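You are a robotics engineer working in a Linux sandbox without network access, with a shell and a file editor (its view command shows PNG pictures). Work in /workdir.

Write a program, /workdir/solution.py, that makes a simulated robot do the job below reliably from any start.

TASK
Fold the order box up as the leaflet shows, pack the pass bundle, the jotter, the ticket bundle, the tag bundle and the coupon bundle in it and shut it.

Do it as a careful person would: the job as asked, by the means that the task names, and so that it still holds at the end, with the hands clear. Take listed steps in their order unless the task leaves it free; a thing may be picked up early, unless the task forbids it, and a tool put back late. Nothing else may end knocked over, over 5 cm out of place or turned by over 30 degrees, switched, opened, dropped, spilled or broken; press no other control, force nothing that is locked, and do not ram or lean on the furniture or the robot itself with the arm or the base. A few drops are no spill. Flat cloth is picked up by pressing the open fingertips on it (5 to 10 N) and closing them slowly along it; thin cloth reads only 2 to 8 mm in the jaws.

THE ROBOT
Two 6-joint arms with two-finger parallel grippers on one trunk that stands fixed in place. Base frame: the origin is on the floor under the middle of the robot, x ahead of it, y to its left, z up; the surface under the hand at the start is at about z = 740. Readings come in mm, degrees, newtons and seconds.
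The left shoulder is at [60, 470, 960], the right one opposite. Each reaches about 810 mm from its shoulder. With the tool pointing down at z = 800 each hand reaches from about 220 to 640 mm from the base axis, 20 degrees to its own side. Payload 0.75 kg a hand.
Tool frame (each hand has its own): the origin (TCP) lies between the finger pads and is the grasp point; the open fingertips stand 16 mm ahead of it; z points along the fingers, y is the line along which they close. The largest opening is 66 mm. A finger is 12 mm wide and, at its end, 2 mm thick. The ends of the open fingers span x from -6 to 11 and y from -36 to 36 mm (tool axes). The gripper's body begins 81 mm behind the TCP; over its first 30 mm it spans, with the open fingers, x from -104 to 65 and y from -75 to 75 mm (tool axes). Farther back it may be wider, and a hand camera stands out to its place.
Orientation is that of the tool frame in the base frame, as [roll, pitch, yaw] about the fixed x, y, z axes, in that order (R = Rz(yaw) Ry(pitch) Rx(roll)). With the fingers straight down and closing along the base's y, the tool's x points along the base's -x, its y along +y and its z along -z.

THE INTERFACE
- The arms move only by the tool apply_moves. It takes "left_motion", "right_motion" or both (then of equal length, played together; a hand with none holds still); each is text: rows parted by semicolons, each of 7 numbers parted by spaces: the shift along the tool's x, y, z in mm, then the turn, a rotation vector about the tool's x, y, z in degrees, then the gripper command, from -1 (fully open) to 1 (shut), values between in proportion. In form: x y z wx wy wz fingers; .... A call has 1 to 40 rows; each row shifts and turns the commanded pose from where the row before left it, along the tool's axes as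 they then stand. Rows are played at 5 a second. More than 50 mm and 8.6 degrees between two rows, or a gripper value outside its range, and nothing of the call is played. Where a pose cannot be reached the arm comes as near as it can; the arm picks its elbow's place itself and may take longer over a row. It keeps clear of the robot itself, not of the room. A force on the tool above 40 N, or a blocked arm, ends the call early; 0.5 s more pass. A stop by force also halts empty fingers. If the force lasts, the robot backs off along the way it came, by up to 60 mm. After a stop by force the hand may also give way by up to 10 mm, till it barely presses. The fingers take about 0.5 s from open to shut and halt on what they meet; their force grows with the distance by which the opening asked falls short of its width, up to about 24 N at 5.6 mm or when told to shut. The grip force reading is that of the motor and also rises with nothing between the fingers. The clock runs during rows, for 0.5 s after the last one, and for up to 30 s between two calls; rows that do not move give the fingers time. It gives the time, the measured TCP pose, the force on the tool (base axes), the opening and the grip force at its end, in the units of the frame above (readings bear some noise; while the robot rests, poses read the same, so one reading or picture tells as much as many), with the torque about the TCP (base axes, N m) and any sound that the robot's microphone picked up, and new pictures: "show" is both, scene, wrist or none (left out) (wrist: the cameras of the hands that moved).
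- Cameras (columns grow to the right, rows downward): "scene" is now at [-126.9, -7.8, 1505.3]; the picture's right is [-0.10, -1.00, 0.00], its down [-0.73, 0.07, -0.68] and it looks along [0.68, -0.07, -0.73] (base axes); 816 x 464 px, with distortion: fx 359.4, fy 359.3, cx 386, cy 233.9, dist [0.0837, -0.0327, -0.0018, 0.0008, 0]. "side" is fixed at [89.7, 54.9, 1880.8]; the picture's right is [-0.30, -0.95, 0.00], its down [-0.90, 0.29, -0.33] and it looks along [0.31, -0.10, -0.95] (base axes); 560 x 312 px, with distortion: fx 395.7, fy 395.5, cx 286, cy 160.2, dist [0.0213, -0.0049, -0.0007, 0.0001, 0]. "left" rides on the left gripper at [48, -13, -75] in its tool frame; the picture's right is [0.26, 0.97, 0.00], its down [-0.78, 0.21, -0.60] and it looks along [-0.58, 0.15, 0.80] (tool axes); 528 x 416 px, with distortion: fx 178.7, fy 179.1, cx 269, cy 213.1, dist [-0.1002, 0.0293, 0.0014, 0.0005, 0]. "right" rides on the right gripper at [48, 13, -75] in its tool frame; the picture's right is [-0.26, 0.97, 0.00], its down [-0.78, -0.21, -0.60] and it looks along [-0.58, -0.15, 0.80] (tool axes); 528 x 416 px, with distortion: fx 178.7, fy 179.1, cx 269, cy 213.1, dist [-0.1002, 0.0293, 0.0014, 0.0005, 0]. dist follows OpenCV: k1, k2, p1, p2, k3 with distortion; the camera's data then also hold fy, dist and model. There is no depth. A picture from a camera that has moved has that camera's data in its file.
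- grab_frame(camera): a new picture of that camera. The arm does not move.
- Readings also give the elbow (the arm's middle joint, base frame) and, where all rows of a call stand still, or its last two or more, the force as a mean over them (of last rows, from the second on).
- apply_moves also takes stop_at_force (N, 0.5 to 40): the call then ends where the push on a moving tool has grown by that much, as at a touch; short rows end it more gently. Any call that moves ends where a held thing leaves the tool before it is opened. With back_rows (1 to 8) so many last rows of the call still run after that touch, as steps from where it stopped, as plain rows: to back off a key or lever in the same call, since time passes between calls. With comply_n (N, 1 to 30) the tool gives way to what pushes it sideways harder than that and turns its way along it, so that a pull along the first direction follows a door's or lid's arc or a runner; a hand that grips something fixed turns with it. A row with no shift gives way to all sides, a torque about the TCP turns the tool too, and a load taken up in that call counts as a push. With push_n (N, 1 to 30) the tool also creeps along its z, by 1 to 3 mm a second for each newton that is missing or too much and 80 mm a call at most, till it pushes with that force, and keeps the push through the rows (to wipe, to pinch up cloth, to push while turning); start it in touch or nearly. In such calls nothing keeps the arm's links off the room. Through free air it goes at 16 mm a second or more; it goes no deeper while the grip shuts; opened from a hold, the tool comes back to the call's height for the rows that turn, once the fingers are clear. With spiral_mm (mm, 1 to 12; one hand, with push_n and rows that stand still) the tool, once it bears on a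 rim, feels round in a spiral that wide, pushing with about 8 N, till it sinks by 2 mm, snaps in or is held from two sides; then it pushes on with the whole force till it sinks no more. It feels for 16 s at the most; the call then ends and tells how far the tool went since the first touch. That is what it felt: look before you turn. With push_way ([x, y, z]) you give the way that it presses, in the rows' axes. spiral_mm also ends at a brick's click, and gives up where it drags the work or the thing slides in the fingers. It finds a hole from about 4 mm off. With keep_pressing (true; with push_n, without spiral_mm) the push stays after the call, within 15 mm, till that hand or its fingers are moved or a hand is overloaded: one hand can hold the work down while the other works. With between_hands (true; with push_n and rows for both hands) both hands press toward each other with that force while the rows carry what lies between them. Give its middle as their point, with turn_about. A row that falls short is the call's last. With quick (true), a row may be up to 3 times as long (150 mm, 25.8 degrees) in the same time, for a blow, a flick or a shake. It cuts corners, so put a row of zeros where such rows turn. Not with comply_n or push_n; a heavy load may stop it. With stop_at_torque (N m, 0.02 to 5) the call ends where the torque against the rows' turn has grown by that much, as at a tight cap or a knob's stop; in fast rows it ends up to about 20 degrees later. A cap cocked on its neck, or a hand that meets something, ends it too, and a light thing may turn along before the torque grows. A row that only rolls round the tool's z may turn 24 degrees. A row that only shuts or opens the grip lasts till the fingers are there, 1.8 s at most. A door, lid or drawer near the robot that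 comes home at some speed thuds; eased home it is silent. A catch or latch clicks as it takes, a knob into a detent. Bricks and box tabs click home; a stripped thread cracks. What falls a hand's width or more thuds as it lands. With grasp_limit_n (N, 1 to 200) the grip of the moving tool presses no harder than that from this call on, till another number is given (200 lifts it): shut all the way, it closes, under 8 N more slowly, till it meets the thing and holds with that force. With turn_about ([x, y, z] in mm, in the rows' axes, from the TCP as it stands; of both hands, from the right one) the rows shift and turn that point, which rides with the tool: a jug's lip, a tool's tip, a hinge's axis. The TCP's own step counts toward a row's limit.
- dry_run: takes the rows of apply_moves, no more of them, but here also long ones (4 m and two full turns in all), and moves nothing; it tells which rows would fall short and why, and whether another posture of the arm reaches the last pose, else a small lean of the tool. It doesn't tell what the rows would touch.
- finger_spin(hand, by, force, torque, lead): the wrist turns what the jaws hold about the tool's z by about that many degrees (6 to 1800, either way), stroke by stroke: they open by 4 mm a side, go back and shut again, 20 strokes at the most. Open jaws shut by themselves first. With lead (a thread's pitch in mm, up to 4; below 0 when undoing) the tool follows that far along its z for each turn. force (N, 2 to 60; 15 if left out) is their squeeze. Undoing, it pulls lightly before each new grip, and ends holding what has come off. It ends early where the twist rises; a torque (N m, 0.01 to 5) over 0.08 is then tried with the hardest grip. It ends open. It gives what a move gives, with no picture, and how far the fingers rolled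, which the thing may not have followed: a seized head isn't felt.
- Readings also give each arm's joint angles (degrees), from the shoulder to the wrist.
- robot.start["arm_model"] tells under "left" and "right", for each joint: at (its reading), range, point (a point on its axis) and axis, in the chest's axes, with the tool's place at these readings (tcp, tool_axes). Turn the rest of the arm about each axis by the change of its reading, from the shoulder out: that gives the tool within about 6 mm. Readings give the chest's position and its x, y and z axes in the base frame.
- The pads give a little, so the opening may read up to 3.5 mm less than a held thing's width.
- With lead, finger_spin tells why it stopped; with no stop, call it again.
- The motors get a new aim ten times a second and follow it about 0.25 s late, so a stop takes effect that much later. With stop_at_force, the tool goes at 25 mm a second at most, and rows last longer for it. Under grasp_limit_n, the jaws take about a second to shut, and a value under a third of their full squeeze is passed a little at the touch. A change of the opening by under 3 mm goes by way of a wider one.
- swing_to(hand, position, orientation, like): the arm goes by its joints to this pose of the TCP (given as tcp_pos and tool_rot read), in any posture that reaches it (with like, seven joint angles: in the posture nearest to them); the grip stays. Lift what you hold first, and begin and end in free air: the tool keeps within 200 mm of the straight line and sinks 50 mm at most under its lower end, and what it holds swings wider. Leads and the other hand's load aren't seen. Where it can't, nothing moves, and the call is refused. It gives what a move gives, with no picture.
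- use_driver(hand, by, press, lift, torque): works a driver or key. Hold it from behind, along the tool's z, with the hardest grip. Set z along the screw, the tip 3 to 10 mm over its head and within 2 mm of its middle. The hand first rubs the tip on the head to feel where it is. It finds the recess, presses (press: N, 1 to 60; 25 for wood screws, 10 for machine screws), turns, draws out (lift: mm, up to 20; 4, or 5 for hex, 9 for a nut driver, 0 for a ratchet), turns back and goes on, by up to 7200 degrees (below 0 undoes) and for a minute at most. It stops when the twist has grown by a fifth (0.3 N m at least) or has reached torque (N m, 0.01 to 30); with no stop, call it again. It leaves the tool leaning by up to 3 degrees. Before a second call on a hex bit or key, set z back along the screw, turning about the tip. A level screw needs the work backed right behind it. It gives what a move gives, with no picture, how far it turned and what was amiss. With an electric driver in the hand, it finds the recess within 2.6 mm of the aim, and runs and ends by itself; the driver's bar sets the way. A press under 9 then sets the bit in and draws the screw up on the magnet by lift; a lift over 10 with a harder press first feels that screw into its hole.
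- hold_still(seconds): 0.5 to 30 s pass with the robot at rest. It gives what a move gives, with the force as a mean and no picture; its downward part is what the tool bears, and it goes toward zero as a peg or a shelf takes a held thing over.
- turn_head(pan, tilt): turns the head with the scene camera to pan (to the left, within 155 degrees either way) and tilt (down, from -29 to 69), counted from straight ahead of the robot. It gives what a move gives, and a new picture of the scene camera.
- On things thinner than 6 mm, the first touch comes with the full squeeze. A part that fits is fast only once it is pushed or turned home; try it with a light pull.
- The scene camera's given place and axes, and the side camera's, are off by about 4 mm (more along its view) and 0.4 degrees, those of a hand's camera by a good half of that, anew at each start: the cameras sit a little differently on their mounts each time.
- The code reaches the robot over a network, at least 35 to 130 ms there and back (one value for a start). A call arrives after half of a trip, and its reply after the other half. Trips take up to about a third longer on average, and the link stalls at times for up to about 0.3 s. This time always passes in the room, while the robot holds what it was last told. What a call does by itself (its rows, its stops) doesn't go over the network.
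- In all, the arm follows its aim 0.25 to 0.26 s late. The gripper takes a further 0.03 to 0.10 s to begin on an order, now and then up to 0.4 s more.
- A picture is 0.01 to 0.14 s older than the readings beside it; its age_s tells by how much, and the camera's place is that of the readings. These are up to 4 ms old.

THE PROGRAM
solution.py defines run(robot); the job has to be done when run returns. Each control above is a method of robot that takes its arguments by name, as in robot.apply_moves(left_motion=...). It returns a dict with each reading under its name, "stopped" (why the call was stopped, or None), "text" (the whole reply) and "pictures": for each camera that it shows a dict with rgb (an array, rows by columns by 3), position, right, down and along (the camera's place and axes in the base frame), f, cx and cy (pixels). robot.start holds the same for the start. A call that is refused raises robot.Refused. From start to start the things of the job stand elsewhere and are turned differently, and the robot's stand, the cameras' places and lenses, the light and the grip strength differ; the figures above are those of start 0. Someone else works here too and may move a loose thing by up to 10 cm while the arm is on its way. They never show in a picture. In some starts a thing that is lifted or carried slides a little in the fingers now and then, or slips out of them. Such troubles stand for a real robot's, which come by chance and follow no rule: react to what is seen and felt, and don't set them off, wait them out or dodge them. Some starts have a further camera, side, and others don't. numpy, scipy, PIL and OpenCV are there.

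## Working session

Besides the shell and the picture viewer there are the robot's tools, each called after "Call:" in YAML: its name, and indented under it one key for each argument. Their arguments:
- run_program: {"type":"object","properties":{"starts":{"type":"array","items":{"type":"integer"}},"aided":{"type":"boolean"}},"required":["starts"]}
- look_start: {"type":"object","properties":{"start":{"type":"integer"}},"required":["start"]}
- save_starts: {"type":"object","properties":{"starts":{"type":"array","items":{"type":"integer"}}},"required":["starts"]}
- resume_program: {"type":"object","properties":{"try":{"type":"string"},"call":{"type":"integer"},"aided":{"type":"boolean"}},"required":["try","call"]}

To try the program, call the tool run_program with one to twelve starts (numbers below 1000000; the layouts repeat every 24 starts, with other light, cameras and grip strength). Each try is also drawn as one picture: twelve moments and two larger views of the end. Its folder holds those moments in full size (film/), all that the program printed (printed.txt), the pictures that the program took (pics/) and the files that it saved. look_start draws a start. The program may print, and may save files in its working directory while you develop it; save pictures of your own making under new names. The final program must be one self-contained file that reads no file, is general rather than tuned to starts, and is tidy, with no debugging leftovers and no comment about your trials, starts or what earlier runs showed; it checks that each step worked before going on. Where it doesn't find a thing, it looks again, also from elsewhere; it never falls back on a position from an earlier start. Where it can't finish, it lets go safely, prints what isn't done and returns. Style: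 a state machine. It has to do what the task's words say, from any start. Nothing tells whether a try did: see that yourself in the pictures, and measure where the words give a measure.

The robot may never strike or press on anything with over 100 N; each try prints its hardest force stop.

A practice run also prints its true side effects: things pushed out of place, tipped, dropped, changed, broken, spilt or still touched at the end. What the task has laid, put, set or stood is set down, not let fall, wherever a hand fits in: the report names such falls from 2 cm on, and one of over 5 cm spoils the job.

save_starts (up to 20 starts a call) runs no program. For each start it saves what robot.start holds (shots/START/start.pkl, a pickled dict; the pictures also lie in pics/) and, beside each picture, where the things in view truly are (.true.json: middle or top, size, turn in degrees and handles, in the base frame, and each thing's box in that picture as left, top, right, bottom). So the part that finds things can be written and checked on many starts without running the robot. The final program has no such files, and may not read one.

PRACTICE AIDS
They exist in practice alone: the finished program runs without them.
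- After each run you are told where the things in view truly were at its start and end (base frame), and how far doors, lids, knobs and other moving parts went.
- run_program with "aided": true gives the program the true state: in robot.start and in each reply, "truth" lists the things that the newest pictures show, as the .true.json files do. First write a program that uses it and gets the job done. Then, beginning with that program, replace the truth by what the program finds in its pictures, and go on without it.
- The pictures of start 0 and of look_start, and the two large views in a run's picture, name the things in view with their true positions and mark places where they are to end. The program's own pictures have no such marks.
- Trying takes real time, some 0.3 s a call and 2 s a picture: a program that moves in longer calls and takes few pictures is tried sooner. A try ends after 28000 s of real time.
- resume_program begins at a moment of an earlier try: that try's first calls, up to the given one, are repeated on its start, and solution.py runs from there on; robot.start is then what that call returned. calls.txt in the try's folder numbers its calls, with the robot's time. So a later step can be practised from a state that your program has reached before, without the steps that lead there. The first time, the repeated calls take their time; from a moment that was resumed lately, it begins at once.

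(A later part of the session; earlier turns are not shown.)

```bash
cd /workdir && cat src/g_fold.py
```

```text
# ------------------------------------------------------------------ folding

FULL_GRIP = 200
CREASE = 0.004 / 176        # N m per degree for each mm of a crease
SET_FROM, SET_SHARE = 12, 0.55      # a crease keeps this share of what it is bent beyond that angle
HELD_SHARE = 0.64                   # and this share where it is held for a while
BASE_SPOTS = {hand: [(0, 0, 55 * s), (1, -20, 70 * s), (2, 0, 110 * s)] for hand, s in SIDE_OF.items()}
LID_SPOTS = [(0, 0, -160), (2, 0, -150), (4, 0, -125)]

Fold = namedtuple("Fold", "hand along width length squeeze aim least spots")
FOLDS = {
    ("side", NEAR): Fold("right", -55, 51.1, 176, 12, 90, 86, BASE_SPOTS["left"]),
    ("side", FAR): Fold("left", 60, 51.1, 176, 12, 90, 86, BASE_SPOTS["right"]),
    "top": Fold("left", 0, 55.9, 176, 7.5, 76, 55, BASE_SPOTS["right"]),
    ("wing", NEAR): Fold("right", -250, 43.4, 165, 12, 95, 88, LID_SPOTS),
    ("wing", FAR): Fold("right", -250, 43.4, 165, 12, 95, 88, LID_SPOTS),
    "flap": Fold("right", 0, 43.3, 174, 12, 55, 42, LID_SPOTS),
}
EARS = [("ear", side, end) for end in (FRONT, BACK) for side in (NEAR, FAR)]
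UPRIGHT = 82
FRONT_SHUT = {"front": 90, "top": 84, "inner": 96}
FRONT_SPRUNG = [dict(zip(FRONT_SHUT, angles)) for angles in ((50, 66, 48), (50, 33, 72), (45, 70, 5), (25, 60, 5))]


def hinge_frame(rig, name, along):
    """A point on the crease, and the directions outward, along the crease and up off the parent."""
    panel = PANELS[name]
    axes, origin = rig.estimate.frames()[panel.parent]
    axis = axes @ panel.axis
    return origin + axes @ (panel.hinge + abs(panel.axis) * along), np.cross(axes[:, 2], axis), axis, axes[:, 2]


def raised(rig, name):
    """How far the panel's free end stands up from its parent."""
    return rig.estimate.angle(name) + (rig.estimate.angle("inner") if name == "top" else 0)


def holds(rig, hand, spots, drag=(0, 0, 0), force=23):
    """Ways to press the open fingertips on the flat card at one of the spots (cost, x, y)."""
    ways = []
    for (cost, x, y), lean, swivel in product(spots, (10, 20, 30, 38), (0, -20, 20, -40, 40)):
        point = box_point(rig, x, y, CARD)
        pose = resting_on(point, leaning(heading(hand, point) + swivel, lean), 56, force)
        ways.append((cost + abs(lean - 20) / 5 + abs(swivel) / 15, [pose, pose.but(force=pose.force + drag)]))
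    return ways


def pinches(rig, name):
    """Ways to stand one fingertip behind the crease, pinch the flat panel's edge with the other and tip it up."""
    fold = FOLDS[name]
    inset = 6.0 if fold.width > 50 else 8.0
    span = fold.width + inset
    hinge, out, axis, _ = hinge_frame(rig, name, fold.along)

    def way(flip, pitch):
        foot = hinge - out * inset + UP * (CARD / 2 + 5 * abs(np.sin(pitch * RAD)))

        def pose(tilt, gap, force=0, height=0):
            axes = turn(axis * tilt) @ pointing(out * flip, out * pitch)
            return at_tip(foot + UP * height, axes, min(gap, WIDEST), -flip, (0, 0, -force))
        level = -2.6 / span / RAD
        return [pose(level, span + 5, 19), pose(level, span - 7, 19).but(out * 3),
                pose(level - 1, span + 5, 19), pose(level - 1, span - 7, 19).but(out * 3),
                pose(36, span - 7, 19).but(out * 1.5), pose(36, span + 7, 5), pose(36, span + 7, 0, 20)]

    return [(abs(pitch) / 3, way(flip, pitch)) for flip in (1, -1) for pitch in (0, 8, -8, 16, -16)]


def pinch_up(rig, name):
    """Bend a flat panel up far enough to get a fingertip under its edge."""
    hand = FOLDS[name].hand
    ways = choose(rig, {hand: pinches(rig, name)})
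    take_places(rig, ways)
    say("  pinch", name, rig.shortfall(hand) @ box_axes(rig), "tq %.2f" % (rig.reply[hand + "_torque"] @ hinge_frame(rig, name, 0)[2]))
    _, pinch, lower, lower_pinch, tip, *release = ways[hand]
    outer_tip_floats = rig.reply[hand + "_torque"] @ hinge_frame(rig, name, 0)[2] < -0.2
    if outer_tip_floats and name != "top":
        rig.move({hand: [lower]})
        pinch = lower_pinch
    rig.outcomes = [{name: 10}]
    rig.pinches += 1
    rig.move({hand: [pinch.but(gap=pinch.gap - 8)]}, wait=2, grasp_limit_n=FOLDS[name].squeeze)
    say("  pinched", rig.shortfall(hand) @ box_axes(rig), rig.reply[hand + "_finger_gap"], rig.reply[hand + "_grip_force"])
    rig.move({hand: [tip.but(gap=tip.gap - 8)]})
    say("  tipped", rig.reply[hand + "_finger_gap"], rig.reply[hand + "_grip_force"])
    probe(rig, (hand,), "tipped")
    rig.move({hand: release}, grasp_limit_n=FULL_GRIP)


def sweeps(rig, name, peak, overlap=11):
    """Ways to carry a raised panel over with the pad of the outer finger."""
    fold = FOLDS[name]
    hinge, out, axis, up = hinge_frame(rig, name, fold.along)
    start = raised(rig, name)

    def way(flip, pitch):
        axes = pointing(out * flip, out * pitch)
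        poses = []
        for angle in np.linspace(start, peak, 2 + int((peak - start) / 9)):
            radial, inward = (turn(axis * angle) @ v for v in (out, up))
            strain = angle - max(start, SET_SHARE * (angle - SET_FROM))
            force = inward * 1000 * CREASE * fold.length * strain / (fold.width - overlap / 2)
            force -= radial * np.interp(angle, (50, 90), (4, 0))
            point = hinge - inward * CARD / 2
            point += radial * fold.width - up * overlap if angle < 90 else radial * (fold.width - overlap)
            point[2] = max(point[2], TABLE + 1.5 + 5 * abs(axes[2, 0]))
            poses.append(at_tip(point, axes, WIDEST, flip, force))
        return [poses[0].but(out * 6, force=(0, 0, 0))] + poses

    return [(abs(pitch) / 4, way(flip, pitch)) for flip in (1, -1) for pitch in (0, 10, -10, 20, -20, 30, -30)]


def fold_over(rig, name):
    """Fold a raised panel over beyond its angle and hold it there till the crease has set."""
    fold = FOLDS[name]
    hand, holder = fold.hand, OTHER[fold.hand]
    start, peak = raised(rig, name), SET_FROM + fold.aim / HELD_SHARE
    if start > 0.8 * fold.aim:
        peak = min(rig.peaks.get(name, peak) + (fold.aim - start) / HELD_SHARE, 170)
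    outward = hinge_frame(rig, name, 0)[1]
    ways = choose(rig, {hand: sweeps(rig, name, peak), holder: holds(rig, holder, fold.spots, 3 * outward)})
    poses = ways[hand]
    take_places(rig, ways)
    ears = {ear: -14 for ear in EARS if PANELS[ear].parent == name}
    rig.outcomes = [{name: angle, **ears} for angle in (fold.aim, fold.aim / 2, 5)]
    if name == "top":
        rig.outcomes.append({"top": 4, "inner": fold.aim})
    rig.peaks[name], rig.pinches = peak, 0
    rig.move({hand: poses[1:], holder: ways[holder][1:]}, speed=8)
    for wait in (3, 3, 25):
        say("  fold", name, round(peak), "short", rig.shortfall(hand) @ box_axes(rig))
        rig.trim(hand, 1)
        rig.move({hand: poses[-1:]}, wait=wait)
    say("  at peak", rig.shortfall(hand) @ box_axes(rig), rig.reply[hand + "_wrist_force"])
    probe(rig, (hand,), "peak")
    rig.arms[hand].trim[:] = 0
    back = int(len(poses) * max(fold.aim - 25 - start, 0) / (peak - start))
    rig.move({hand: [pose.but(force=(0, 0, 0)) for pose in poses[back:][::-1]], holder: ways[holder][:1]}, speed=10)
    let_go(rig, holder)


def ear_turns(rig, name, radius=36):
    """Ways to take an ear between the fingers from above and turn it about its crease."""
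    _, side, end = name
    box = box_axes(rig)
    start = max(rig.estimate.angle(name), -20)
    hinge = box_point(rig, side * (SIDE_X + 1), end * EAR_Y, 22)

    def way(flip, pitch, lean, peak):
        def pose(angle, gap):
            turned = box @ rz(side * end * angle)
            axes = ry(-lean) @ turned @ pointing((flip, 0, 0), (pitch, 0, 0))
            return at_tip(hinge + turned @ vec(0, end * radius, 0), axes, gap)
        first = pose(start, 44)
        return [first, hover(first, 45), *[pose(angle, 0) for angle in np.linspace(start, peak, 20)],
                pose(110, 0), pose(84, 0), pose(84, 24)]

    return [(abs(pitch) / 3 + lean + (148 - peak), way(flip, pitch, lean, peak))
            for flip in (1, -1) for pitch in (0, 10, -10) for lean in (0, 3, 6) for peak in (148, 142)]


def turn_ear(rig, name):
    """Turn an ear in beyond its angle and hold it there till the crease has set.

    An ear is hard to see against the card behind it, so the fingers' opening tells where it is.
    """
    def expect(angle):
        rig.outcomes = [{name: angle, side: rig.estimate.angle(side)}]

    def check_grip():
        say("  ear", name, rig.reply[hand + "_finger_gap"])
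        if rig.reply[hand + "_finger_gap"] < 0.8:
            raise Trouble("the fingers do not hold the ear")

    hand, side = "left" if name[2] == FRONT else "right", PANELS[name].parent
    holder = OTHER[hand]
    ways = choose(rig, {hand: ear_turns(rig, name), holder: holds(rig, holder, BASE_SPOTS[holder])})
    _, _, grip, *turning, back, upright, release = ways[hand]
    take_places(rig, ways, {hand: 45})
    expect((max(rig.estimate.angle(name), -20) + 70) % 150 - 25)
    rig.move({hand: [grip]}, wait=2)
    check_grip()
    expect(20)
    rig.move({hand: turning}, spin=7, wait=25)
    check_grip()
    expect(83)
    rig.peaks[name] = 145
    rig.move({hand: [back, upright]}, spin=7)
    rig.move({hand: [release, hover(release, 45)]}, speed=15)
    let_go(rig, holder)


def front_lifts(rig, x=55, peak=58, depth=22):
    """Ways to take the upright inner wall between the fingers and lift the front wall by it."""
    box, (axes, origin) = box_axes(rig), rig.estimate.frames()["inner"]
    hinge = box_point(rig, x, WALL_Y, CARD / 2)
    foot = (origin + axes @ vec(x, INNER_Y - 4, 0) - hinge) @ box
    front = rig.estimate.angle("front")
    bend = rig.estimate.angle("top") + rig.estimate.angle("inner")

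    def way(flip, pitch, last):
        def pose(angle, gap):
            slope = np.interp(angle, (front, peak), (front + bend, last))
            point = rx(angle - front) @ foot + rx(slope) @ vec(0, INNER_END - INNER_Y + 4 - depth, 0)
            return at_tip(hinge + box @ point, box @ rx(slope - 90) @ pointing((0, flip, 0), (0, pitch, 0)), gap)
        return [pose(front, 40), *[pose(angle, 0) for angle in np.linspace(front, peak, 7)],
                pose(peak / 2, 0), pose(peak / 2, 36)]

    return [(abs(pitch) / 3 + (120 - last) / 3, way(flip, pitch, last))
            for flip in (1, -1) for pitch in (0, 10, 20) for last in (120, 110, 100)]


def lift_front(rig):
    """Bend the front wall up far enough to get a fingertip under it."""
    ways = choose(rig, {"left": front_lifts(rig), "right": holds(rig, "right", [(0, -25, -10), (4, -25, -25)])})
    poses = ways["left"]
    take_places(rig, ways, {"left": 35})
    creases = {name: rig.estimate.angle(name) for name in ("top", "inner")}
    rig.outcomes = [{"front": angle, **creases} for angle in (27, 5)]
    rig.move({"left": poses[1:2]}, wait=2)
    if rig.reply["left_finger_gap"] < 0.8:
        raise Trouble("the fingers missed the inner wall")
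    rig.move({"left": poses[2:-2]}, speed=8, wait=15)
    probe(rig, ("right",), "lifted")
    rig.move({"left": poses[-2:-1]}, speed=8)
    rig.move({"left": [poses[-1], poses[-1], hover(poses[-1], 40)]}, speed=15)
    let_go(rig, "right")


def front_rolls(rig, x=30):
    """Ways to push the front wall upright, turn the inner wall down, squeeze both together and let go.

    The places (y, z) are those of the inner fingertip.
    """
    box = box_axes(rig)

    def way(flip, pitch):
        def pose(y, z, tilt, gap, push=0, down=0):
            axes = box @ rx(-tilt) @ pointing((0, flip, 0), (0, pitch, 0))
            return at_tip(box_point(rig, x, y, z), axes, gap, -flip, box @ vec(0, -push, -down))
        return [pose(170, 48, 50, 44), pose(145, 50, 50, 44, 1), pose(125, 57, 50, 44, 2), pose(108, 63, 50, 44, 3),
                pose(87, 69, 50, 44, 4), pose(64, 72, 50, 44, 5), pose(55, 62, 37, 47, 4), pose(52, 51, 24, 45, 3, 3),
                pose(55, 39, 12, 39, 3, 4), pose(61, 29, 3, 32, 2, 4), pose(68, 23, 0, 25, 2, 3), pose(88, 21, 0, 0, 1, 1),
                pose(68, 11, 0, 25, 2, 2), pose(88, 10, 0, 0, 1, 1), pose(61, 14, 0, 56)]

    return [(abs(pitch - 10) / 3, way(flip, pitch)) for flip in (1, -1) for pitch in (0, 10, 20)]


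def press_top(rig, holding, release, x=-70):
    """While the left hand holds the doubled front wall lightly, press on its top with the right."""
    point = box_point(rig, x, WALL_Y - 5, WALL_HEIGHT + CARD + 1) - rig.shortfall("left") * (1, 1, 0)
    presses = [(abs(lean - 20) / 4 + abs(swivel) / 10,
                [resting_on(point, box_axes(rig) @ ry(-pitch) @ leaning(90, lean) @ rz(swivel), 0, 8)])
               for lean, pitch, swivel in product((10, 20, 30), (0, 10, 20), (0, 20, -20))]
    press = choose(rig, {"left": [(0, [holding, hover(release, 60)])], "right": presses}, FRONT_SHUT)["right"][0]
    let_go(rig, "right")
    travel(rig, {"right": hover(press)}, 100)
    rig.trim("right")
    rig.move({"right": [hover(press, 0), press]}, speed=4)
    for force in (15, 22, 29):
        rig.move({"right": [press.but(force=(0, 0, -force))]}, speed=3, wait=2)
        probe(rig, ("right",), "seat")
    rig.move({"right": [press]})


def lock_front(rig):
    """Raise the front wall over the ears, turn the inner wall down behind them and squeeze till its tabs click home."""
    ways = choose(rig, {"left": front_rolls(rig), "right": holds(rig, "right", [(0, 10, -45), (2, 0, -55)])}, FRONT_SHUT)
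    _, *roll, high_open, high, low_open, low, release = ways["left"]
    take_places(rig, ways)
    if rig.estimate.angle("front") < UPRIGHT:
        rig.clicks = 0
    caught = {name: 90 for name in (("side", NEAR), ("side", FAR), *EARS[:2])}
    rig.outcomes = [{**FRONT_SHUT, **caught}, *FRONT_SPRUNG]
    rig.move({"left": roll[:5]}, speed=7)
    probe(rig, ("right",), "risen")
    rig.move({"left": roll[5:]}, speed=5)
    probe(rig, ("right",), "rolled")
    draws = 0
    for opened, squeeze in [(high_open, high)] + [(low_open, low)] * 9:
        rig.move({"left": [opened, squeeze]}, speed=3, wait=5, grasp_limit_n=FULL_GRIP)
        gap = rig.reply["left_finger_gap"]
        say("  squeezed", gap, rig.reply["left_grip_force"], rig.shortfall("left") @ box_axes(rig), rig.clicks)
        if gap < 11:
            draws += 1
            draw = squeeze.but(-4 * UP, force=squeeze.force - 6 * UP)
            rig.move({"left": [draw]}, wait=2, grasp_limit_n=7)
            if draws == 2 and rig.clicks < 2:
                press_top(rig, draw, release)
            rig.move({"left": [draw.but(gap=13)]}, wait=2, grasp_limit_n=FULL_GRIP)
            probe(rig, ("right",), "eased")
        if rig.clicks >= 2 or draws == 2 or gap > 33:
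            break
    say("  clicks", rig.clicks)
    rig.move({"left": [release]}, wait=2)
    let_go(rig, "right")
    rig.move({"left": [hover(release, 60)]}, speed=10)
```

```bash
cd /workdir && cat src/g_pack.py
```

```text
# ------------------------------------------------------ handling the bundles

BERTHS = {      # x, y and yaw in the box's frame, and the height of what the bundle rests on
    "pass bundle": (39, 21, 90, CARD),
    "jotter": (39, 21, 90, CARD + BUNDLE_HEIGHT),
    "ticket bundle": (-42, 21, 90, CARD),
    "tag bundle": (-42, 21, 90, CARD + BUNDLE_HEIGHT),
    "coupon bundle": (-3, -56, 0, CARD),
}
TABLE_TILES = [vec(x, y) for x in (340, 600) for y in (-520, -260, 0, 260, 520)]
SURE = 0.4
CLEARANCE = 25.0
GRIP_HEIGHT = 2.5


class Bundle:
    """Where a bundle lies: x, y and yaw, and the height of what it rests on."""

    def __init__(self, name, place, floor=0.0):
        self.name, self.place, self.floor = name, place, floor
        self.length, self.width = BUNDLES[name][:2]

    def distance(self, points):
        """The least level distance of the points from the bundle."""
        local = abs((points[:, :2] - self.place[:2]) @ rz(self.place[2])[:2, :2]) - (self.length / 2, self.width / 2)
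        return (np.linalg.norm(np.maximum(local, 0), axis=1) + np.minimum(local.max(1), 0)).min()

    def points(self):
        grid = np.stack(np.meshgrid(*[np.linspace(-0.5, 0.5, 7)] * 2), -1).reshape(-1, 2) * (self.length, self.width)
        return self.place[:2] + grid @ rz(self.place[2])[:2, :2].T

    def grip(self, lean, flip, reverse, shift, tilt=0):
        """The open gripper astride the bundle."""
        along = rz(self.place[2] + reverse)
        height = TABLE + self.floor + GRIP_HEIGHT + 5 * np.sin(lean * RAD) + 0.2 * abs(tilt)
        point = vec(*self.place[:2], height) + along @ vec(shift + 5 * np.tan(lean * RAD), 0, 0)
        return at_tip(point, along @ rx(tilt) @ ry(-lean) @ DOWN @ rz(flip), min(self.width + 15, WIDEST))


def berth(rig, name):
    x, y, yaw, floor = BERTHS[name]
    return Bundle(name, vec(*box_point(rig, x, y, 0)[:2], rig.estimate.x[2] + yaw), floor)


def in_tray(rig, point):
    """How far the point lies inside the tray's walls (below zero: outside)."""
    local = abs((point[:2] - rig.estimate.x[:2]) @ box_axes(rig)[:2, :2]) - (SIDE_X, WALL_Y)
    return -np.linalg.norm(np.maximum(local, 0)) - min(local.max(), 0)


def floor_under(rig, name, place):
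    """The height of what a bundle at this place rests on."""
    for other in rig.bundles.values():
        if other.name != name and other.floor < BUNDLE_HEIGHT and other.distance(place[None]) < -3:
            return other.floor + BUNDLE_HEIGHT
    above = vec(*place[:2], TABLE + 300)
    return CARD if np.isfinite(card_depth(rig.estimate.frames(), above, -UP[None])[0]) else 0.0


def see_bundle(rig, view, name, centres, reach=132, floor=0.0, yaws=range(-180, 180, 12)):
    """The bundle as this view shows it near one of the centres, on the table or on the card; else None."""
    near_card = [centre for centre in centres if in_tray(rig, centre) > -300 - reach]
    found = [spot_bundle(rig.estimate, view, name, around, reach, yaws, floor=floor, ground=ground)
             for around, ground in ((centres, ON_TABLE), (near_card, ON_CARD)) if around]
    place, score = max(found, key=lambda pair: pair[1])
    rival = max(match_bundle(rig.estimate, view, other, place, 12, 3.0, place[2] + vec(0, 180), floor, ground)[1]
                for other in BUNDLES if other != name for ground in (ON_TABLE, ON_CARD))
    say("  see", name, view.camera, place, "%.2f rival %.2f" % (score, rival), [round(float(f[1]), 2) for f in found], errs(rig, name, place))
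    return Bundle(name, place, floor_under(rig, name, place)) if score > max(SURE, rival) else None


def find_bundles(rig, names):
    """Look for those of the bundles whose place is not known: from the head, then with the hands' cameras."""
    def search(view, centres):
        for name in names:
            if name not in rig.bundles:
                bundle = see_bundle(rig, view, name, centres)
                if bundle:
                    rig.bundles[name] = bundle
        return all(name in rig.bundles for name in names)

    if all(name in rig.bundles for name in names):
        return
    rest(rig)
    if search(rig.view("scene"), TABLE_TILES):
        return
    for hand, x, y in (("left", 430, 380), ("right", 430, -400), ("left", *rig.estimate.x[:2]),
                       ("right", 560, -330), ("left", 560, 300), ("right", 330, -220), ("left", 330, 250)):
        target = vec(x, y, TABLE)
        travel(rig, {hand: looking(hand, target, 300, 12, heading(hand, target)), OTHER[hand]: rest_pose(OTHER[hand])})
        if search(rig.view(hand), [target[:2] + corner for corner in product((-125, 125), repeat=2)]):
            return
    raise Trouble("the %s is nowhere to be seen" % next(name for name in names if name not in rig.bundles))


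def transfers(rig, bundle, target):
    """The best hand for taking the bundle to the target, with its score and its two grips."""
    others = [other for other in rig.bundles.values() if other.name != bundle.name and other.floor > bundle.floor - 8]
    ways = []
    for lean, flip, reverse, shift, tilt in product((0, 10, 20), (0, 180), (0, 180), (0, -15, 15), (0, -5, 5)):
        grip = bundle.grip(lean, flip, reverse, shift, tilt)
        tips = np.array([grip.tip(finger) for finger in (-1, 1)])
        crowding = max([11 - other.distance(tips) for other in others] + [0])
        cost = lean / 4 + abs(shift) / 4 + abs(tilt) + crowding
        for leave in (target.grip(lean, flip, turned, shift) for turned in (0, 180)):
            ways.append((cost, [grip, leave, hover(leave, 66 - target.floor)]))
    best = {}
    for hand in HANDS:
        swivel = lambda poses: np.ptp([joint_angles(hand, p.position, p.axes)[5] for p in poses])
        options = [(cost + swivel(poses) / 100, poses) for cost, poses in ways
                   if min(reach_margin(hand, p.position, p.axes) for p in poses) > 2]
        best[hand] = ranked(rig.estimate, hand, options, 12)[0] if options else (-99, None)
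    hand = max(HANDS, key=lambda hand: best[hand][0])
    say("  transfer", bundle.name, hand, round(best[hand][0]))
    return (hand, *best[hand])


def draw_nearer(rig, bundle):
    """Press the fingertips on a bundle that lies where it cannot be gripped and draw it toward a better place."""
    hand = "left" if bundle.place[1] > 0 else "right"
    top = vec(*bundle.place[:2], TABLE + bundle.floor + BUNDLE_HEIGHT)
    toward = vec(400, 420 * SIDE_OF[hand], top[2]) - top
    things = np.vstack([card_spheres(rig.estimate.frames())[:, :2]]
                       + [other.points() for other in rig.bundles.values() if other.name != bundle.name])
    ways = []
    for swerve, length, lean in product((0, -25, 25, -50, 50), (70, 45), (0, 15, 30, 40, 50)):
        shift = rz(swerve) @ unit(toward) * length
        room = min(Bundle(bundle.name, bundle.place + shift * t).distance(things) for t in (0.5, 1))
        start = resting_on(top, leaning(heading(hand, top), lean), 14, 9)
        drag = start.force + 5 * unit(shift)
        cost = lean / 5 - shift @ unit(toward) / 10 - min(room, 15) / 2
        ways.append((cost, [start, start.but(force=drag), start.but(shift, force=drag)]))
    poses = choose(rig, {hand: ways})[hand]
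    del rig.bundles[bundle.name]
    travel(rig, {hand: hover(poses[0], 20), OTHER[hand]: rest_pose(OTHER[hand])}, 100)
    rig.move({hand: [hover(poses[0], 0), poses[0]]}, speed=4)
    rig.move({hand: poses[1:]}, speed=10)
    rig.move({hand: [hover(poses[-1], 0), hover(poses[-1], 30)]}, speed=10)
    rig.bundles[bundle.name] = Bundle(bundle.name, bundle.place + poses[-1].position - poses[0].position)


def take_bundle(rig, hand, bundle, grip):
    """Feel for the floor beside the bundle and close the fingers on it just above."""
    travel(rig, {hand: hover(grip, 25)}, 60)
    rig.trim(hand)
    rig.move({hand: [hover(grip, 6), hover(grip, -4)]}, speed=6)
    height = rig.now(hand).position[2] - grip.position[2] + GRIP_HEIGHT
    say("  touch %.1f" % height, rig.reply[hand + "_wrist_force"])
    if height > 9.5:
        raise Trouble("a finger came down on something beside the %s" % bundle.name)
    grip = hover(grip, height if bundle.floor < BUNDLE_HEIGHT else 4)
    rig.move({hand: [grip, grip, grip.but(gap=bundle.width - 9)]}, wait=2)
    if abs(rig.reply[hand + "_finger_gap"] - bundle.width + 1) > 3.5:
        raise Trouble("the fingers did not close on the %s" % bundle.name)
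    rig.carried = hand, rig.goal(hand)


def carry_way(rig, hand, start, end):
    """Poses from one grip to the other: low over the table, and into the tray from its side, just over the wall."""
    def lifted(pose):
        clear = -in_tray(rig, pose.tip()) if rig.estimate.angle("front") > 45 else np.inf
        height = TABLE + GRIP_HEIGHT + np.interp(clear, (60, 78), (66, 30))
        return within_reach(hand, pose.but(UP * (height - pose.tip()[2]), gap=start.gap, force=(0, 0, 1)))
    inner, outer = sorted((in_tray(rig, pose.tip()) for pose in (start, end)), reverse=True)
    gate = [box_point(rig, 210 * SIDE_OF[hand], 0, 0)[:2]] if inner > 0 and outer < -130 else []
    return [lifted(pose) for pose in (start, *transit(hand, start, end, gate, 18))]


def put_bundle(rig, hand, bundle, grip, target, leave):
    """Carry the bundle over, allow for how it then sits in the fingers, and set it down."""
    way = carry_way(rig, hand, rig.goal(hand), leave)
    low = max(next((k for k, pose in enumerate(way) if pose.tip()[2] > TABLE + 45), len(way)), 1)
    rig.move({hand: way[:low]}, speed=25, carrying=True)
    now = rig.now(hand)
    turned = now.axes @ grip.axes.T
    middle = now.position + turned @ (vec(*bundle.place[:2], TABLE + bundle.floor) - grip.position)
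    lengthwise = unit(now.axes[:, 0] * (1, 1, 0))
    yaw = bundle.place[2] + np.arctan2(turned[1, 0], turned[0, 0]) / RAD
    held = see_bundle(rig, rig.view(hand), bundle.name, [middle], 24, middle[2] - TABLE, [yaw])
    slid = (held.place - middle)[:2] @ lengthwise[:2] if held else 0
    say("  slid %.1f" % slid)
    leave = leave.but(-slid * (abs(slid) > 7) * unit(leave.axes[:, 0] * (1, 1, 0)), gap=way[0].gap)
    rig.move({hand: carry_way(rig, hand, way[low - 1], leave)}, speed=22, carrying=True)
    if in_tray(rig, target.place) > 0:
        confirm_box(rig)
    rig.move({hand: [hover(leave, 22)]}, speed=22, carrying=True)
    rig.trim(hand, (0.6, 0.6, 0))
    rig.move({hand: [hover(leave, 14), hover(leave, 7)]}, speed=8, carrying=True)
    rig.move({hand: [leave.but(force=(0, 0, -3))]}, speed=3)
    say("  down", rig.now(hand).position - leave.position)
    free = leave.but(gap=bundle.width + 6)
    rig.carried = None
    rig.move({hand: [free]}, wait=2)
    rig.move({hand: [hover(free, 20), hover(free, 55 - target.floor),
                     within_reach(hand, hover(free, 95 - target.floor).but(gap=WIDEST))]}, speed=15, wait=1)


def back_off(rig):
    """Set down whatever is held, open the fingers and take both hands up and away."""
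    if rig.carried and rig.reply[rig.carried[0] + "_grip_force"] > 5 < rig.reply[rig.carried[0] + "_finger_gap"]:
        hand, grip = rig.carried
        rig.carried = None
        rig.move({hand: carry_way(rig, hand, rig.goal(hand).but(gap=grip.gap), grip) + [grip.but(force=(0, 0, -3))]}, speed=10)
    rig.carried = None
    for hand in HANDS:
        pose = rig.goal(hand).but(force=(0, 0, 0))
        rig.move({hand: [pose, *[pose.but(gap=min(rig.now(hand).gap + 10, WIDEST))] * 2]}, grasp_limit_n=FULL_GRIP)
        rig.move({hand: [within_reach(hand, withdrawn(rig.goal(hand), np.clip(TABLE + 100 - pose.tip()[2], 40, 100)))]}, speed=15)


def move_bundle(rig, name, target):
    """Take the bundle to the target and see where it has come to lie; or, if it has moved, only see that."""
    bundle = rig.bundles[name]
    hand, score, grips = transfers(rig, bundle, target)
    if score < -8:
        draw_nearer(rig, bundle)
        return
    del rig.bundles[name]
    travel(rig, {hand: within_reach(hand, hover(grips[0], 85)).but(gap=WIDEST), OTHER[hand]: rest_pose(OTHER[hand])}, 100)
    seen = see_bundle(rig, rig.view(hand), name, [bundle.place], floor=bundle.floor)
    if not seen:
        return
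    taker, score, grips = transfers(rig, seen, target)
    if np.linalg.norm((seen.place - bundle.place)[:2]) < 25 and taker == hand and score >= -8:
        take_bundle(rig, hand, seen, grips[0])
        put_bundle(rig, hand, seen, grips[0], target, grips[1])
        yaw = seen.place[2] + rotvec(grips[1].axes @ grips[0].axes.T)[2]
        yaw = target.place[2] + 180 * round((yaw - target.place[2]) / 180)
        seen = see_bundle(rig, rig.view(hand), name, [target.place], 40, target.floor, [yaw])
    if seen:
        rig.bundles[name] = seen


def swept_by(rig, places):
    """Points of the table that the box covers on its way to these places."""
    way = [rig.estimate.x[PLACE]]
    for place in places:
        way += slide_places(way[-1], place)
    card = np.vstack([card_spheres(panel_frames(place, rig.estimate.x[ANGLES])) for place in way[::2] + way[-1:]])
    return card[card[:, 2] < TABLE + 45, :2]


def parking_place(rig, name, swept):
    """A place on the table, clear of the box's way and of the other bundles, where the bundle is easily taken again."""
    bundle = rig.bundles[name]
    others = np.vstack([other.points() for other in rig.bundles.values() if other.name != name])
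    options = []
    for hand, ys in (("left", range(260, 521, 20)), ("right", range(-490, -199, 20))):
        for x, y, swivel in product(range(270, 591, 20), ys, (0, -45, 45, 90)):
            span = np.linalg.norm((x, y) - SHOULDER[hand][:2])
            cost = np.linalg.norm((x, y) - bundle.place[:2]) / 15 + max(span - 460, 260 - span, 0) / 5 + abs(swivel) / 15
            if (y > 0) == (bundle.place[1] > 0):
                options.append((cost, Bundle(name, vec(x, y, heading(hand, vec(x, y, 0)) + swivel))))
    best = np.inf, None
    for cost, place in sorted(options, key=lambda pair: pair[0]):
        if cost < best[0]:
            cost += 2 * (max(CLEARANCE + 15 - place.distance(swept), 0) + max(30 - place.distance(others), 0))
            best = min(best, (cost, place), key=lambda pair: pair[0])
    say("  park", name, best[1].place, round(best[0]))
    return best[1]
```

```bash
cd /workdir && cat src/h_lid.py src/i_job.py; cat dev/r.sh dev/f.sh dev/part.py
```

```text
# --------------------------------------------------------- shutting the lid
# A step of the fingertips behind the lid: the back wall's angle, the lid's angle, the distance
# from the lid's hinge, and the forces into the lid and along it.

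RAISING = [(45, 0, 160, 0, 0), (70, 0, 140, 1, 0), (88, 0, 90, 1, 0), (90, 18, 85, 3, 1)]
SHUTTING = [(75, 0, 125, 1, 0), (90, 0, 85, 3, 0), (90, 15, 85, 3, 1), (90, 30, 80, 2, 1.5), (90, 45, 80, 2, 1.5),
            (90, 58, 80, 2, 1.5)]
SHUT = {"back": 88, "lid": 92, "flap": 88}


def lid_point(rig, back, lid, x, along, depth):
    """A point of the lid at these crease angles: so far from its hinge and so far off its inner face."""
    hinge = vec(x, -WALL_Y, CARD / 2) + rx(-back) @ vec(0, LID_Y + WALL_Y, 0)
    return box_point(rig, *(hinge + rx(-back - lid) @ vec(0, -along, depth)))


def tray_holds(rig):
    """Ways for the left hand to hold the empty tray down, clear of the lid that comes up."""
    lid = lid_spheres(rig.estimate.supposing({"back": 80, "lid": 42}))
    ways = [(cost, [at_tip(pose.tip(), pose.axes @ rz(roll), 30, 0, pose.force)])
            for cost, (pose, _) in holds(rig, "left", [(0, 0, 25), (2, 0, 35)]) for roll in (0, 180, 45, -45)]
    return [(cost + max(30 - gap_between(spheres_of(poses), lid), 0), poses) for cost, poses in ways]


def lid_lifts(rig, top=62):
    """Ways to take the near wing between the fingers and swing lid and back wall up by it."""
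    box, back, lid = box_axes(rig), rig.estimate.angle("back"), rig.estimate.angle("lid")

    def way(flip, first, last):
        def pose(angle, gap, pull=0):
            axes = box @ rx(-np.interp(angle, (0, top), (first, last))) @ pointing((flip, 0, 0))
            point = lid_point(rig, angle, lid, 1.5 - WING_X, 110, 28)
            return Pose(point - axes @ vec(3, 0, 8), axes, gap, box @ rx(-angle) @ vec(0, -pull, 0))
        return [pose(back, 40), pose(back, 0), *[pose(angle, 0, 2) for angle in np.linspace(back, top, 10)],
                pose(50, 0), pose(40, 0), pose(31, 0), pose(31, 30)]

    return [((top - last + first) / 3, way(flip, first, last))
            for flip in (1, -1) for first in (-25, -35) for last in (10, 20, 30)]


def lift_lid(rig):
    """Bend the back wall up far enough to get the fingertips under the lid."""
    ways = choose(rig, {"right": lid_lifts(rig), "left": tray_holds(rig)})
    poses = ways["right"]
    take_places(rig, ways, {"right": 45, "left": 25})
    rig.outcomes = [{"back": back, "lid": lid} for back, lid in ((20, 8), (5, 15), (0, 0))]
    rig.move({"right": poses[1:2]}, wait=2)
    if rig.reply["right_finger_gap"] < 0.8:
        raise Trouble("the fingers missed the wing")
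    rig.move({"right": poses[2:-4]}, speed=10, wait=20)
    probe(rig, ("scene",), "lid lifted")
    rig.move({"right": poses[-4:-1]}, speed=10)
    rig.move({"right": [poses[-1], poses[-1], withdrawn(poses[-1], 60)]}, speed=15)
    let_go(rig, "left")


def lid_pushes(rig, steps):
    """Ways to come in behind the lid and follow its outer face with the fingertips through the steps still to go."""
    box, back, lid = box_axes(rig), rig.estimate.angle("back"), rig.estimate.angle("lid")
    steps = [step for step in steps[:-1] if step[0] + step[1] > back + lid] + steps[-1:]

    def way(swivel, last):
        def pose(back, lid, along, push=0, drag=0):
            axes = box @ leaning(90 - swivel * max(lid, 0) / 90, np.interp(back + lid, (105, 165), (55, last)))
            force = box @ rx(-back - lid) @ vec(0, -drag, push)
            return at_tip(lid_point(rig, back, lid, 0, along, -CARD / 2 - 4), axes, 50, 0, force)
        behind = pose(back, lid - 14, steps[0][2] + 5)
        return [withdrawn(behind, 70), behind] + [pose(*step) for step in steps]

    return [(abs(last - 30) / 10 + swivel / 20, way(swivel, last)) for swivel in (0, 15, 30) for last in (20, 30, 40)]


def push_back_up(rig):
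    """Push the back wall upright against the ears and hold it there till its crease has set."""
    ways = choose(rig, {"right": lid_pushes(rig, RAISING), "left": tray_holds(rig)}, {"back": 80, "lid": 42})
    poses = ways["right"]
    take_places(rig, ways, {"right": 0, "left": 25})
    rig.outcomes = [{"back": back, "lid": lid} for back, lid in ((46, 18), (46, 0), (20, 20))]
    rig.move({"right": poses[1:]}, speed=9)
    probe(rig, ("scene",), "lid pushed")
    upright = at_tip(lid_point(rig, 90, 0, 0, 12, -CARD / 2 - 3), poses[-1].axes, 50, 0, box_axes(rig) @ vec(0, 5, 0))
    rig.move({"right": [upright]}, speed=7, wait=10)
    probe(rig, ("scene",), "back upright")
    rig.move({"right": [upright.but(box_axes(rig) @ vec(0, -190, 40), force=(0, 0, 0))]}, speed=10)
    let_go(rig, "left")


def shut_lid(rig, tuck_at=70):
    """Push the lid over while the left hand braces the tray, tuck the flap in behind the front wall and push on."""
    box, flap = box_axes(rig), rig.estimate.angle("flap")
    steps = SHUTTING + [(90, tuck_at, 80, 2, 1.5), (90, 81, 80, 3, 1.5), (90, 90, 80, 5, 2)]
    *over, entered, home = choose(rig, {"right": lid_pushes(rig, steps)}, SHUT)["right"]

    def before(y, z):
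        return at_tip(box_point(rig, 0, y, z), box @ leaning(-90, 50), 56)

    def on_flap(lid, angle, along, push):
        axes = box @ rx(-90 - lid - angle)
        point = lid_point(rig, 90, lid, 0, LID_Y - FLAP_Y, 0) + axes @ vec(0, -along, -4)
        return at_tip(point, before(0, 0).axes, 56, 0, axes @ vec(0, 0, push))

    take_places(rig, {"right": over, "left": [before(WALL_Y + 20, 40)]}, {"right": 0})
    rig.outcomes = [SHUT, *[dict(zip(SHUT, angles)) for angles in ((88, 80, 92), (83, 60, flap), (83, 60, 0), (50, 50, flap))]]
    rig.move({"left": [before(WALL_Y + 6, 40)]}, speed=5)
    rig.move({"right": over[1:]}, speed=6)
    probe(rig, ("scene",), "lid over")
    start = min(flap - 20, 45)
    rig.move({"left": [before(125, 45), before(135, 110), on_flap(tuck_at, start, 33, 0)]}, speed=10)
    rig.move({"left": [on_flap(tuck_at, angle, 33, max(angle - flap, 0) / 10) for angle in np.linspace(start, 104, 6)]}, speed=4)
    probe(rig, ("scene",), "tucked")
    rig.move({"left": [on_flap(81, 98, 17, 5)], "right": [entered]}, speed=3)
    probe(rig, ("scene",), "entered")
    rig.move({"left": [before(115, 75)]}, speed=8)
    rig.move({"right": [home]}, speed=3, wait=2)
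    say("  home", rig.shortfall("right") @ box, rig.reply["right_wrist_force"])
    probe(rig, ("scene",), "home")
    rig.move({"right": [hover(home, 0), hover(home, 90)]}, speed=8)
# -------------------------------------------------------- the state machine

SIDES_PLACE, EARS_PLACE, WINGS_PLACE = vec(412, 35, 0), vec(395, 5, 0), vec(412, 28, 0)
PACKING_PLACE, SHUTTING_PLACE = vec(355, 0, 85), vec(410, 10, 5)

# A stage has a place for the box, a test of what has been seen, and a step that is repeated till the test holds.
Stage = namedtuple("Stage", "title place focus done step tries")


def fold_stage(title, name, place, focus=0):
    def step(rig):
        (fold_over if raised(rig, name) > max(12 - 3 * rig.pinches, 3) else pinch_up)(rig, name)
    return Stage(title, place, focus, lambda rig: raised(rig, name) > FOLDS[name].least, step, 10)


def ear_stage(title, name):
    return Stage(title, EARS_PLACE, 0, lambda rig: name in rig.peaks, lambda rig: turn_ear(rig, name), 6)


def front_stage():
    def step(rig):
        (lock_front if rig.estimate.angle("front") > 17 else lift_front)(rig)

    def done(rig):
        locked = rig.estimate.angle("front") > UPRIGHT and rig.clicks >= 2
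        if locked:
            rig.estimate.take(rig.estimate.supposing(FRONT_SHUT)).settle()
        return locked
    return Stage("lock the front wall", EARS_PLACE, 0, done, step, 8)


def pack_stage(name):
    def done(rig):
        bundle, target = rig.bundles.get(name), berth(rig, name)
        off = bundle.place - target.place if bundle else vec(99, 99, 0)
        if np.linalg.norm(off[:2]) < 11 and abs(wrap(off[2], 180)) < 9:
            rig.packed.append(name)
        return name in rig.packed

    def step(rig):
        rig.bundles.update({packed: berth(rig, packed) for packed in rig.packed})
        find_bundles(rig, [name])
        move_bundle(rig, name, berth(rig, name))
        return "decide"
    return Stage("pack the " + name, PACKING_PLACE, 0, done, step, 12)


STAGES = [
    fold_stage("raise the near side wall", ("side", NEAR), SIDES_PLACE),
    fold_stage("raise the far side wall", ("side", FAR), SIDES_PLACE),
    *[ear_stage("turn in ear %d" % number, name) for number, name in enumerate(EARS, 1)],
    fold_stage("crease the front wall's top", "top", EARS_PLACE),
    front_stage(),
    fold_stage("crease the near wing", ("wing", NEAR), WINGS_PLACE, -120),
    fold_stage("crease the far wing", ("wing", FAR), WINGS_PLACE, -120),
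    fold_stage("crease the lid's flap", "flap", WINGS_PLACE, -120),
    Stage("raise the back wall", WINGS_PLACE, -60, lambda rig: rig.estimate.angle("back") > 36,
          lambda rig: (push_back_up if lid_slope(rig) > 18 else lift_lid)(rig), 6),
    *[pack_stage(name) for name in BUNDLES],
    Stage("shut the lid", SHUTTING_PLACE, 0, lambda rig: lid_slope(rig) > 175, shut_lid, 4),
]


class Job:
    """Each state is a method that gives the name of the next state; trouble leads to "recover"."""

    def __init__(self, rig):
        self.rig = rig
        self.stages = list(STAGES)
        self.calibrated = False
        self.tries = Counter()
        self.trouble = None

    def run(self, state="survey"):
        while state != "end":
            try:
                state = getattr(self, state)()
            except (Trouble, self.rig.robot.Refused) as trouble:
                say("  TROUBLE", self.rig.robot.n, state, trouble)
                self.trouble = trouble
                state = "recover" if self.may_try("recover", 8) else "give_up"

    def may_try(self, what, limit):
        self.tries[what] += 1
        return self.tries[what] <= limit

    def survey(self):
        for hand in HANDS:
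            self.rig.swing(hand, rest_pose(hand))
        search_box(self.rig)
        calibrate(self.rig)
        self.calibrated = True
        mark(self.rig, "cal", len(self.stages))
        return "decide"

    def decide(self):
        while self.stages and self.stages[0].done(self.rig):
            mark(self.rig, self.stages[0].title, len(self.stages) - 1)
            del self.stages[0]
            self.tries.clear()
            self.trouble = None
        if not self.stages:
            return "finish"
        self.rig.focus = self.stages[0].focus
        off = abs(self.stages[0].place - self.rig.estimate.x[PLACE])
        allowed = (5, 5, 2) if isinstance(self.trouble, Cramped) else (14, 16, 5)
        return "clear" if (off > allowed).any() else "work"

    def clear(self):
        """Put a bundle that lies in the box's way aside."""
        rig = self.rig
        loose = [name for name in BUNDLES if name not in rig.packed]
        find_bundles(rig, loose)
        swept = swept_by(rig, [stage.place for stage in self.stages[:-len(BUNDLES) - 1] or self.stages[:1]])
        in_way = [name for name in loose if rig.bundles[name].distance(swept) < CLEARANCE]
        if not in_way:
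            return "slide"
        if not self.may_try("clear", 20):
            return "give_up"
        move_bundle(rig, in_way[0], parking_place(rig, in_way[0], swept))
        return "clear"

    def slide(self):
        if not self.may_try("slide", 6):
            return "give_up"
        self.trouble = None
        (drag_box if lid_slope(self.rig) > 15 else slide_box)(self.rig, self.stages[0].place)
        return "inspect"

    def work(self):
        stage = self.stages[0]
        if not self.may_try("work", stage.tries):
            return "give_up"
        return stage.step(self.rig) or "inspect"

    def inspect(self):
        inspect(self.rig)
        return "decide"

    def recover(self):
        back_off(self.rig)
        return "inspect" if self.calibrated else "survey"

    def finish(self):
        rest(self.rig)
        return "end"

    def give_up(self):
        print("Not done:", "; ".join(stage.title for stage in self.stages), "| last trouble:", self.trouble)
        say("GIVE UP")
        for way_out in (back_off, rest):
            try:
                way_out(self.rig)
            except (Trouble, self.rig.robot.Refused) as trouble:
                print("The hands could not be taken clear:", trouble)
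        return "end"


def run(robot):
    Job(Rig(robot)).run()
#!/bin/bash
# r.sh RUN START [regex] [from] [n]
grep -E "${3:-.}" /workdir/runs/$1_start$2/out.txt | sed -E 's/Enf([6-9][0-9]) Eff[6-9][0-9] Enb[6-9][0-9] Efb[6-9][0-9]/E/g; s/Sn(8[6-9]|9[01]) Sf(8[6-9]|9[01])/SS/g; s/ +/ /g; s/\[ /[/g; s/ \]/]/g; s/ gap [0-9.]+ [0-9.]+ *$//' | tail -n +${4:-1} | head -${5:-60} | cut -c1-190
#!/bin/bash
# f.sh RUN START: the front lock in short
/workdir/dev/r.sh $1 $2 "." 1 900 | sed -n "${3:-1},/MARK lock/p" | grep -v "confirm\|fit" | sed -E 's/ S[nf][0-9]+| SS| E[nf][fb]-?[0-9]+| E\b|PROBE| [0-9]+ \|\|//g; s/^[0-9]+ t[0-9]+ (. tip \[[^]]*\]).*(heard.*|stopped.{55}).*/\1 \2/' | cut -c1-120 | tr "\n" ";" | cut -c1-${4:-1500}; echo
def experiment(g,st):
    job=Job(g)
    if st: job.stages=job.stages[len(job.stages)-st['memo']:]; job.calibrated=True
    job.stages=job.stages[:COUNT]; swept=globals()['swept_by']
    job.run('decide' if st else 'survey')
COUNT=1
```

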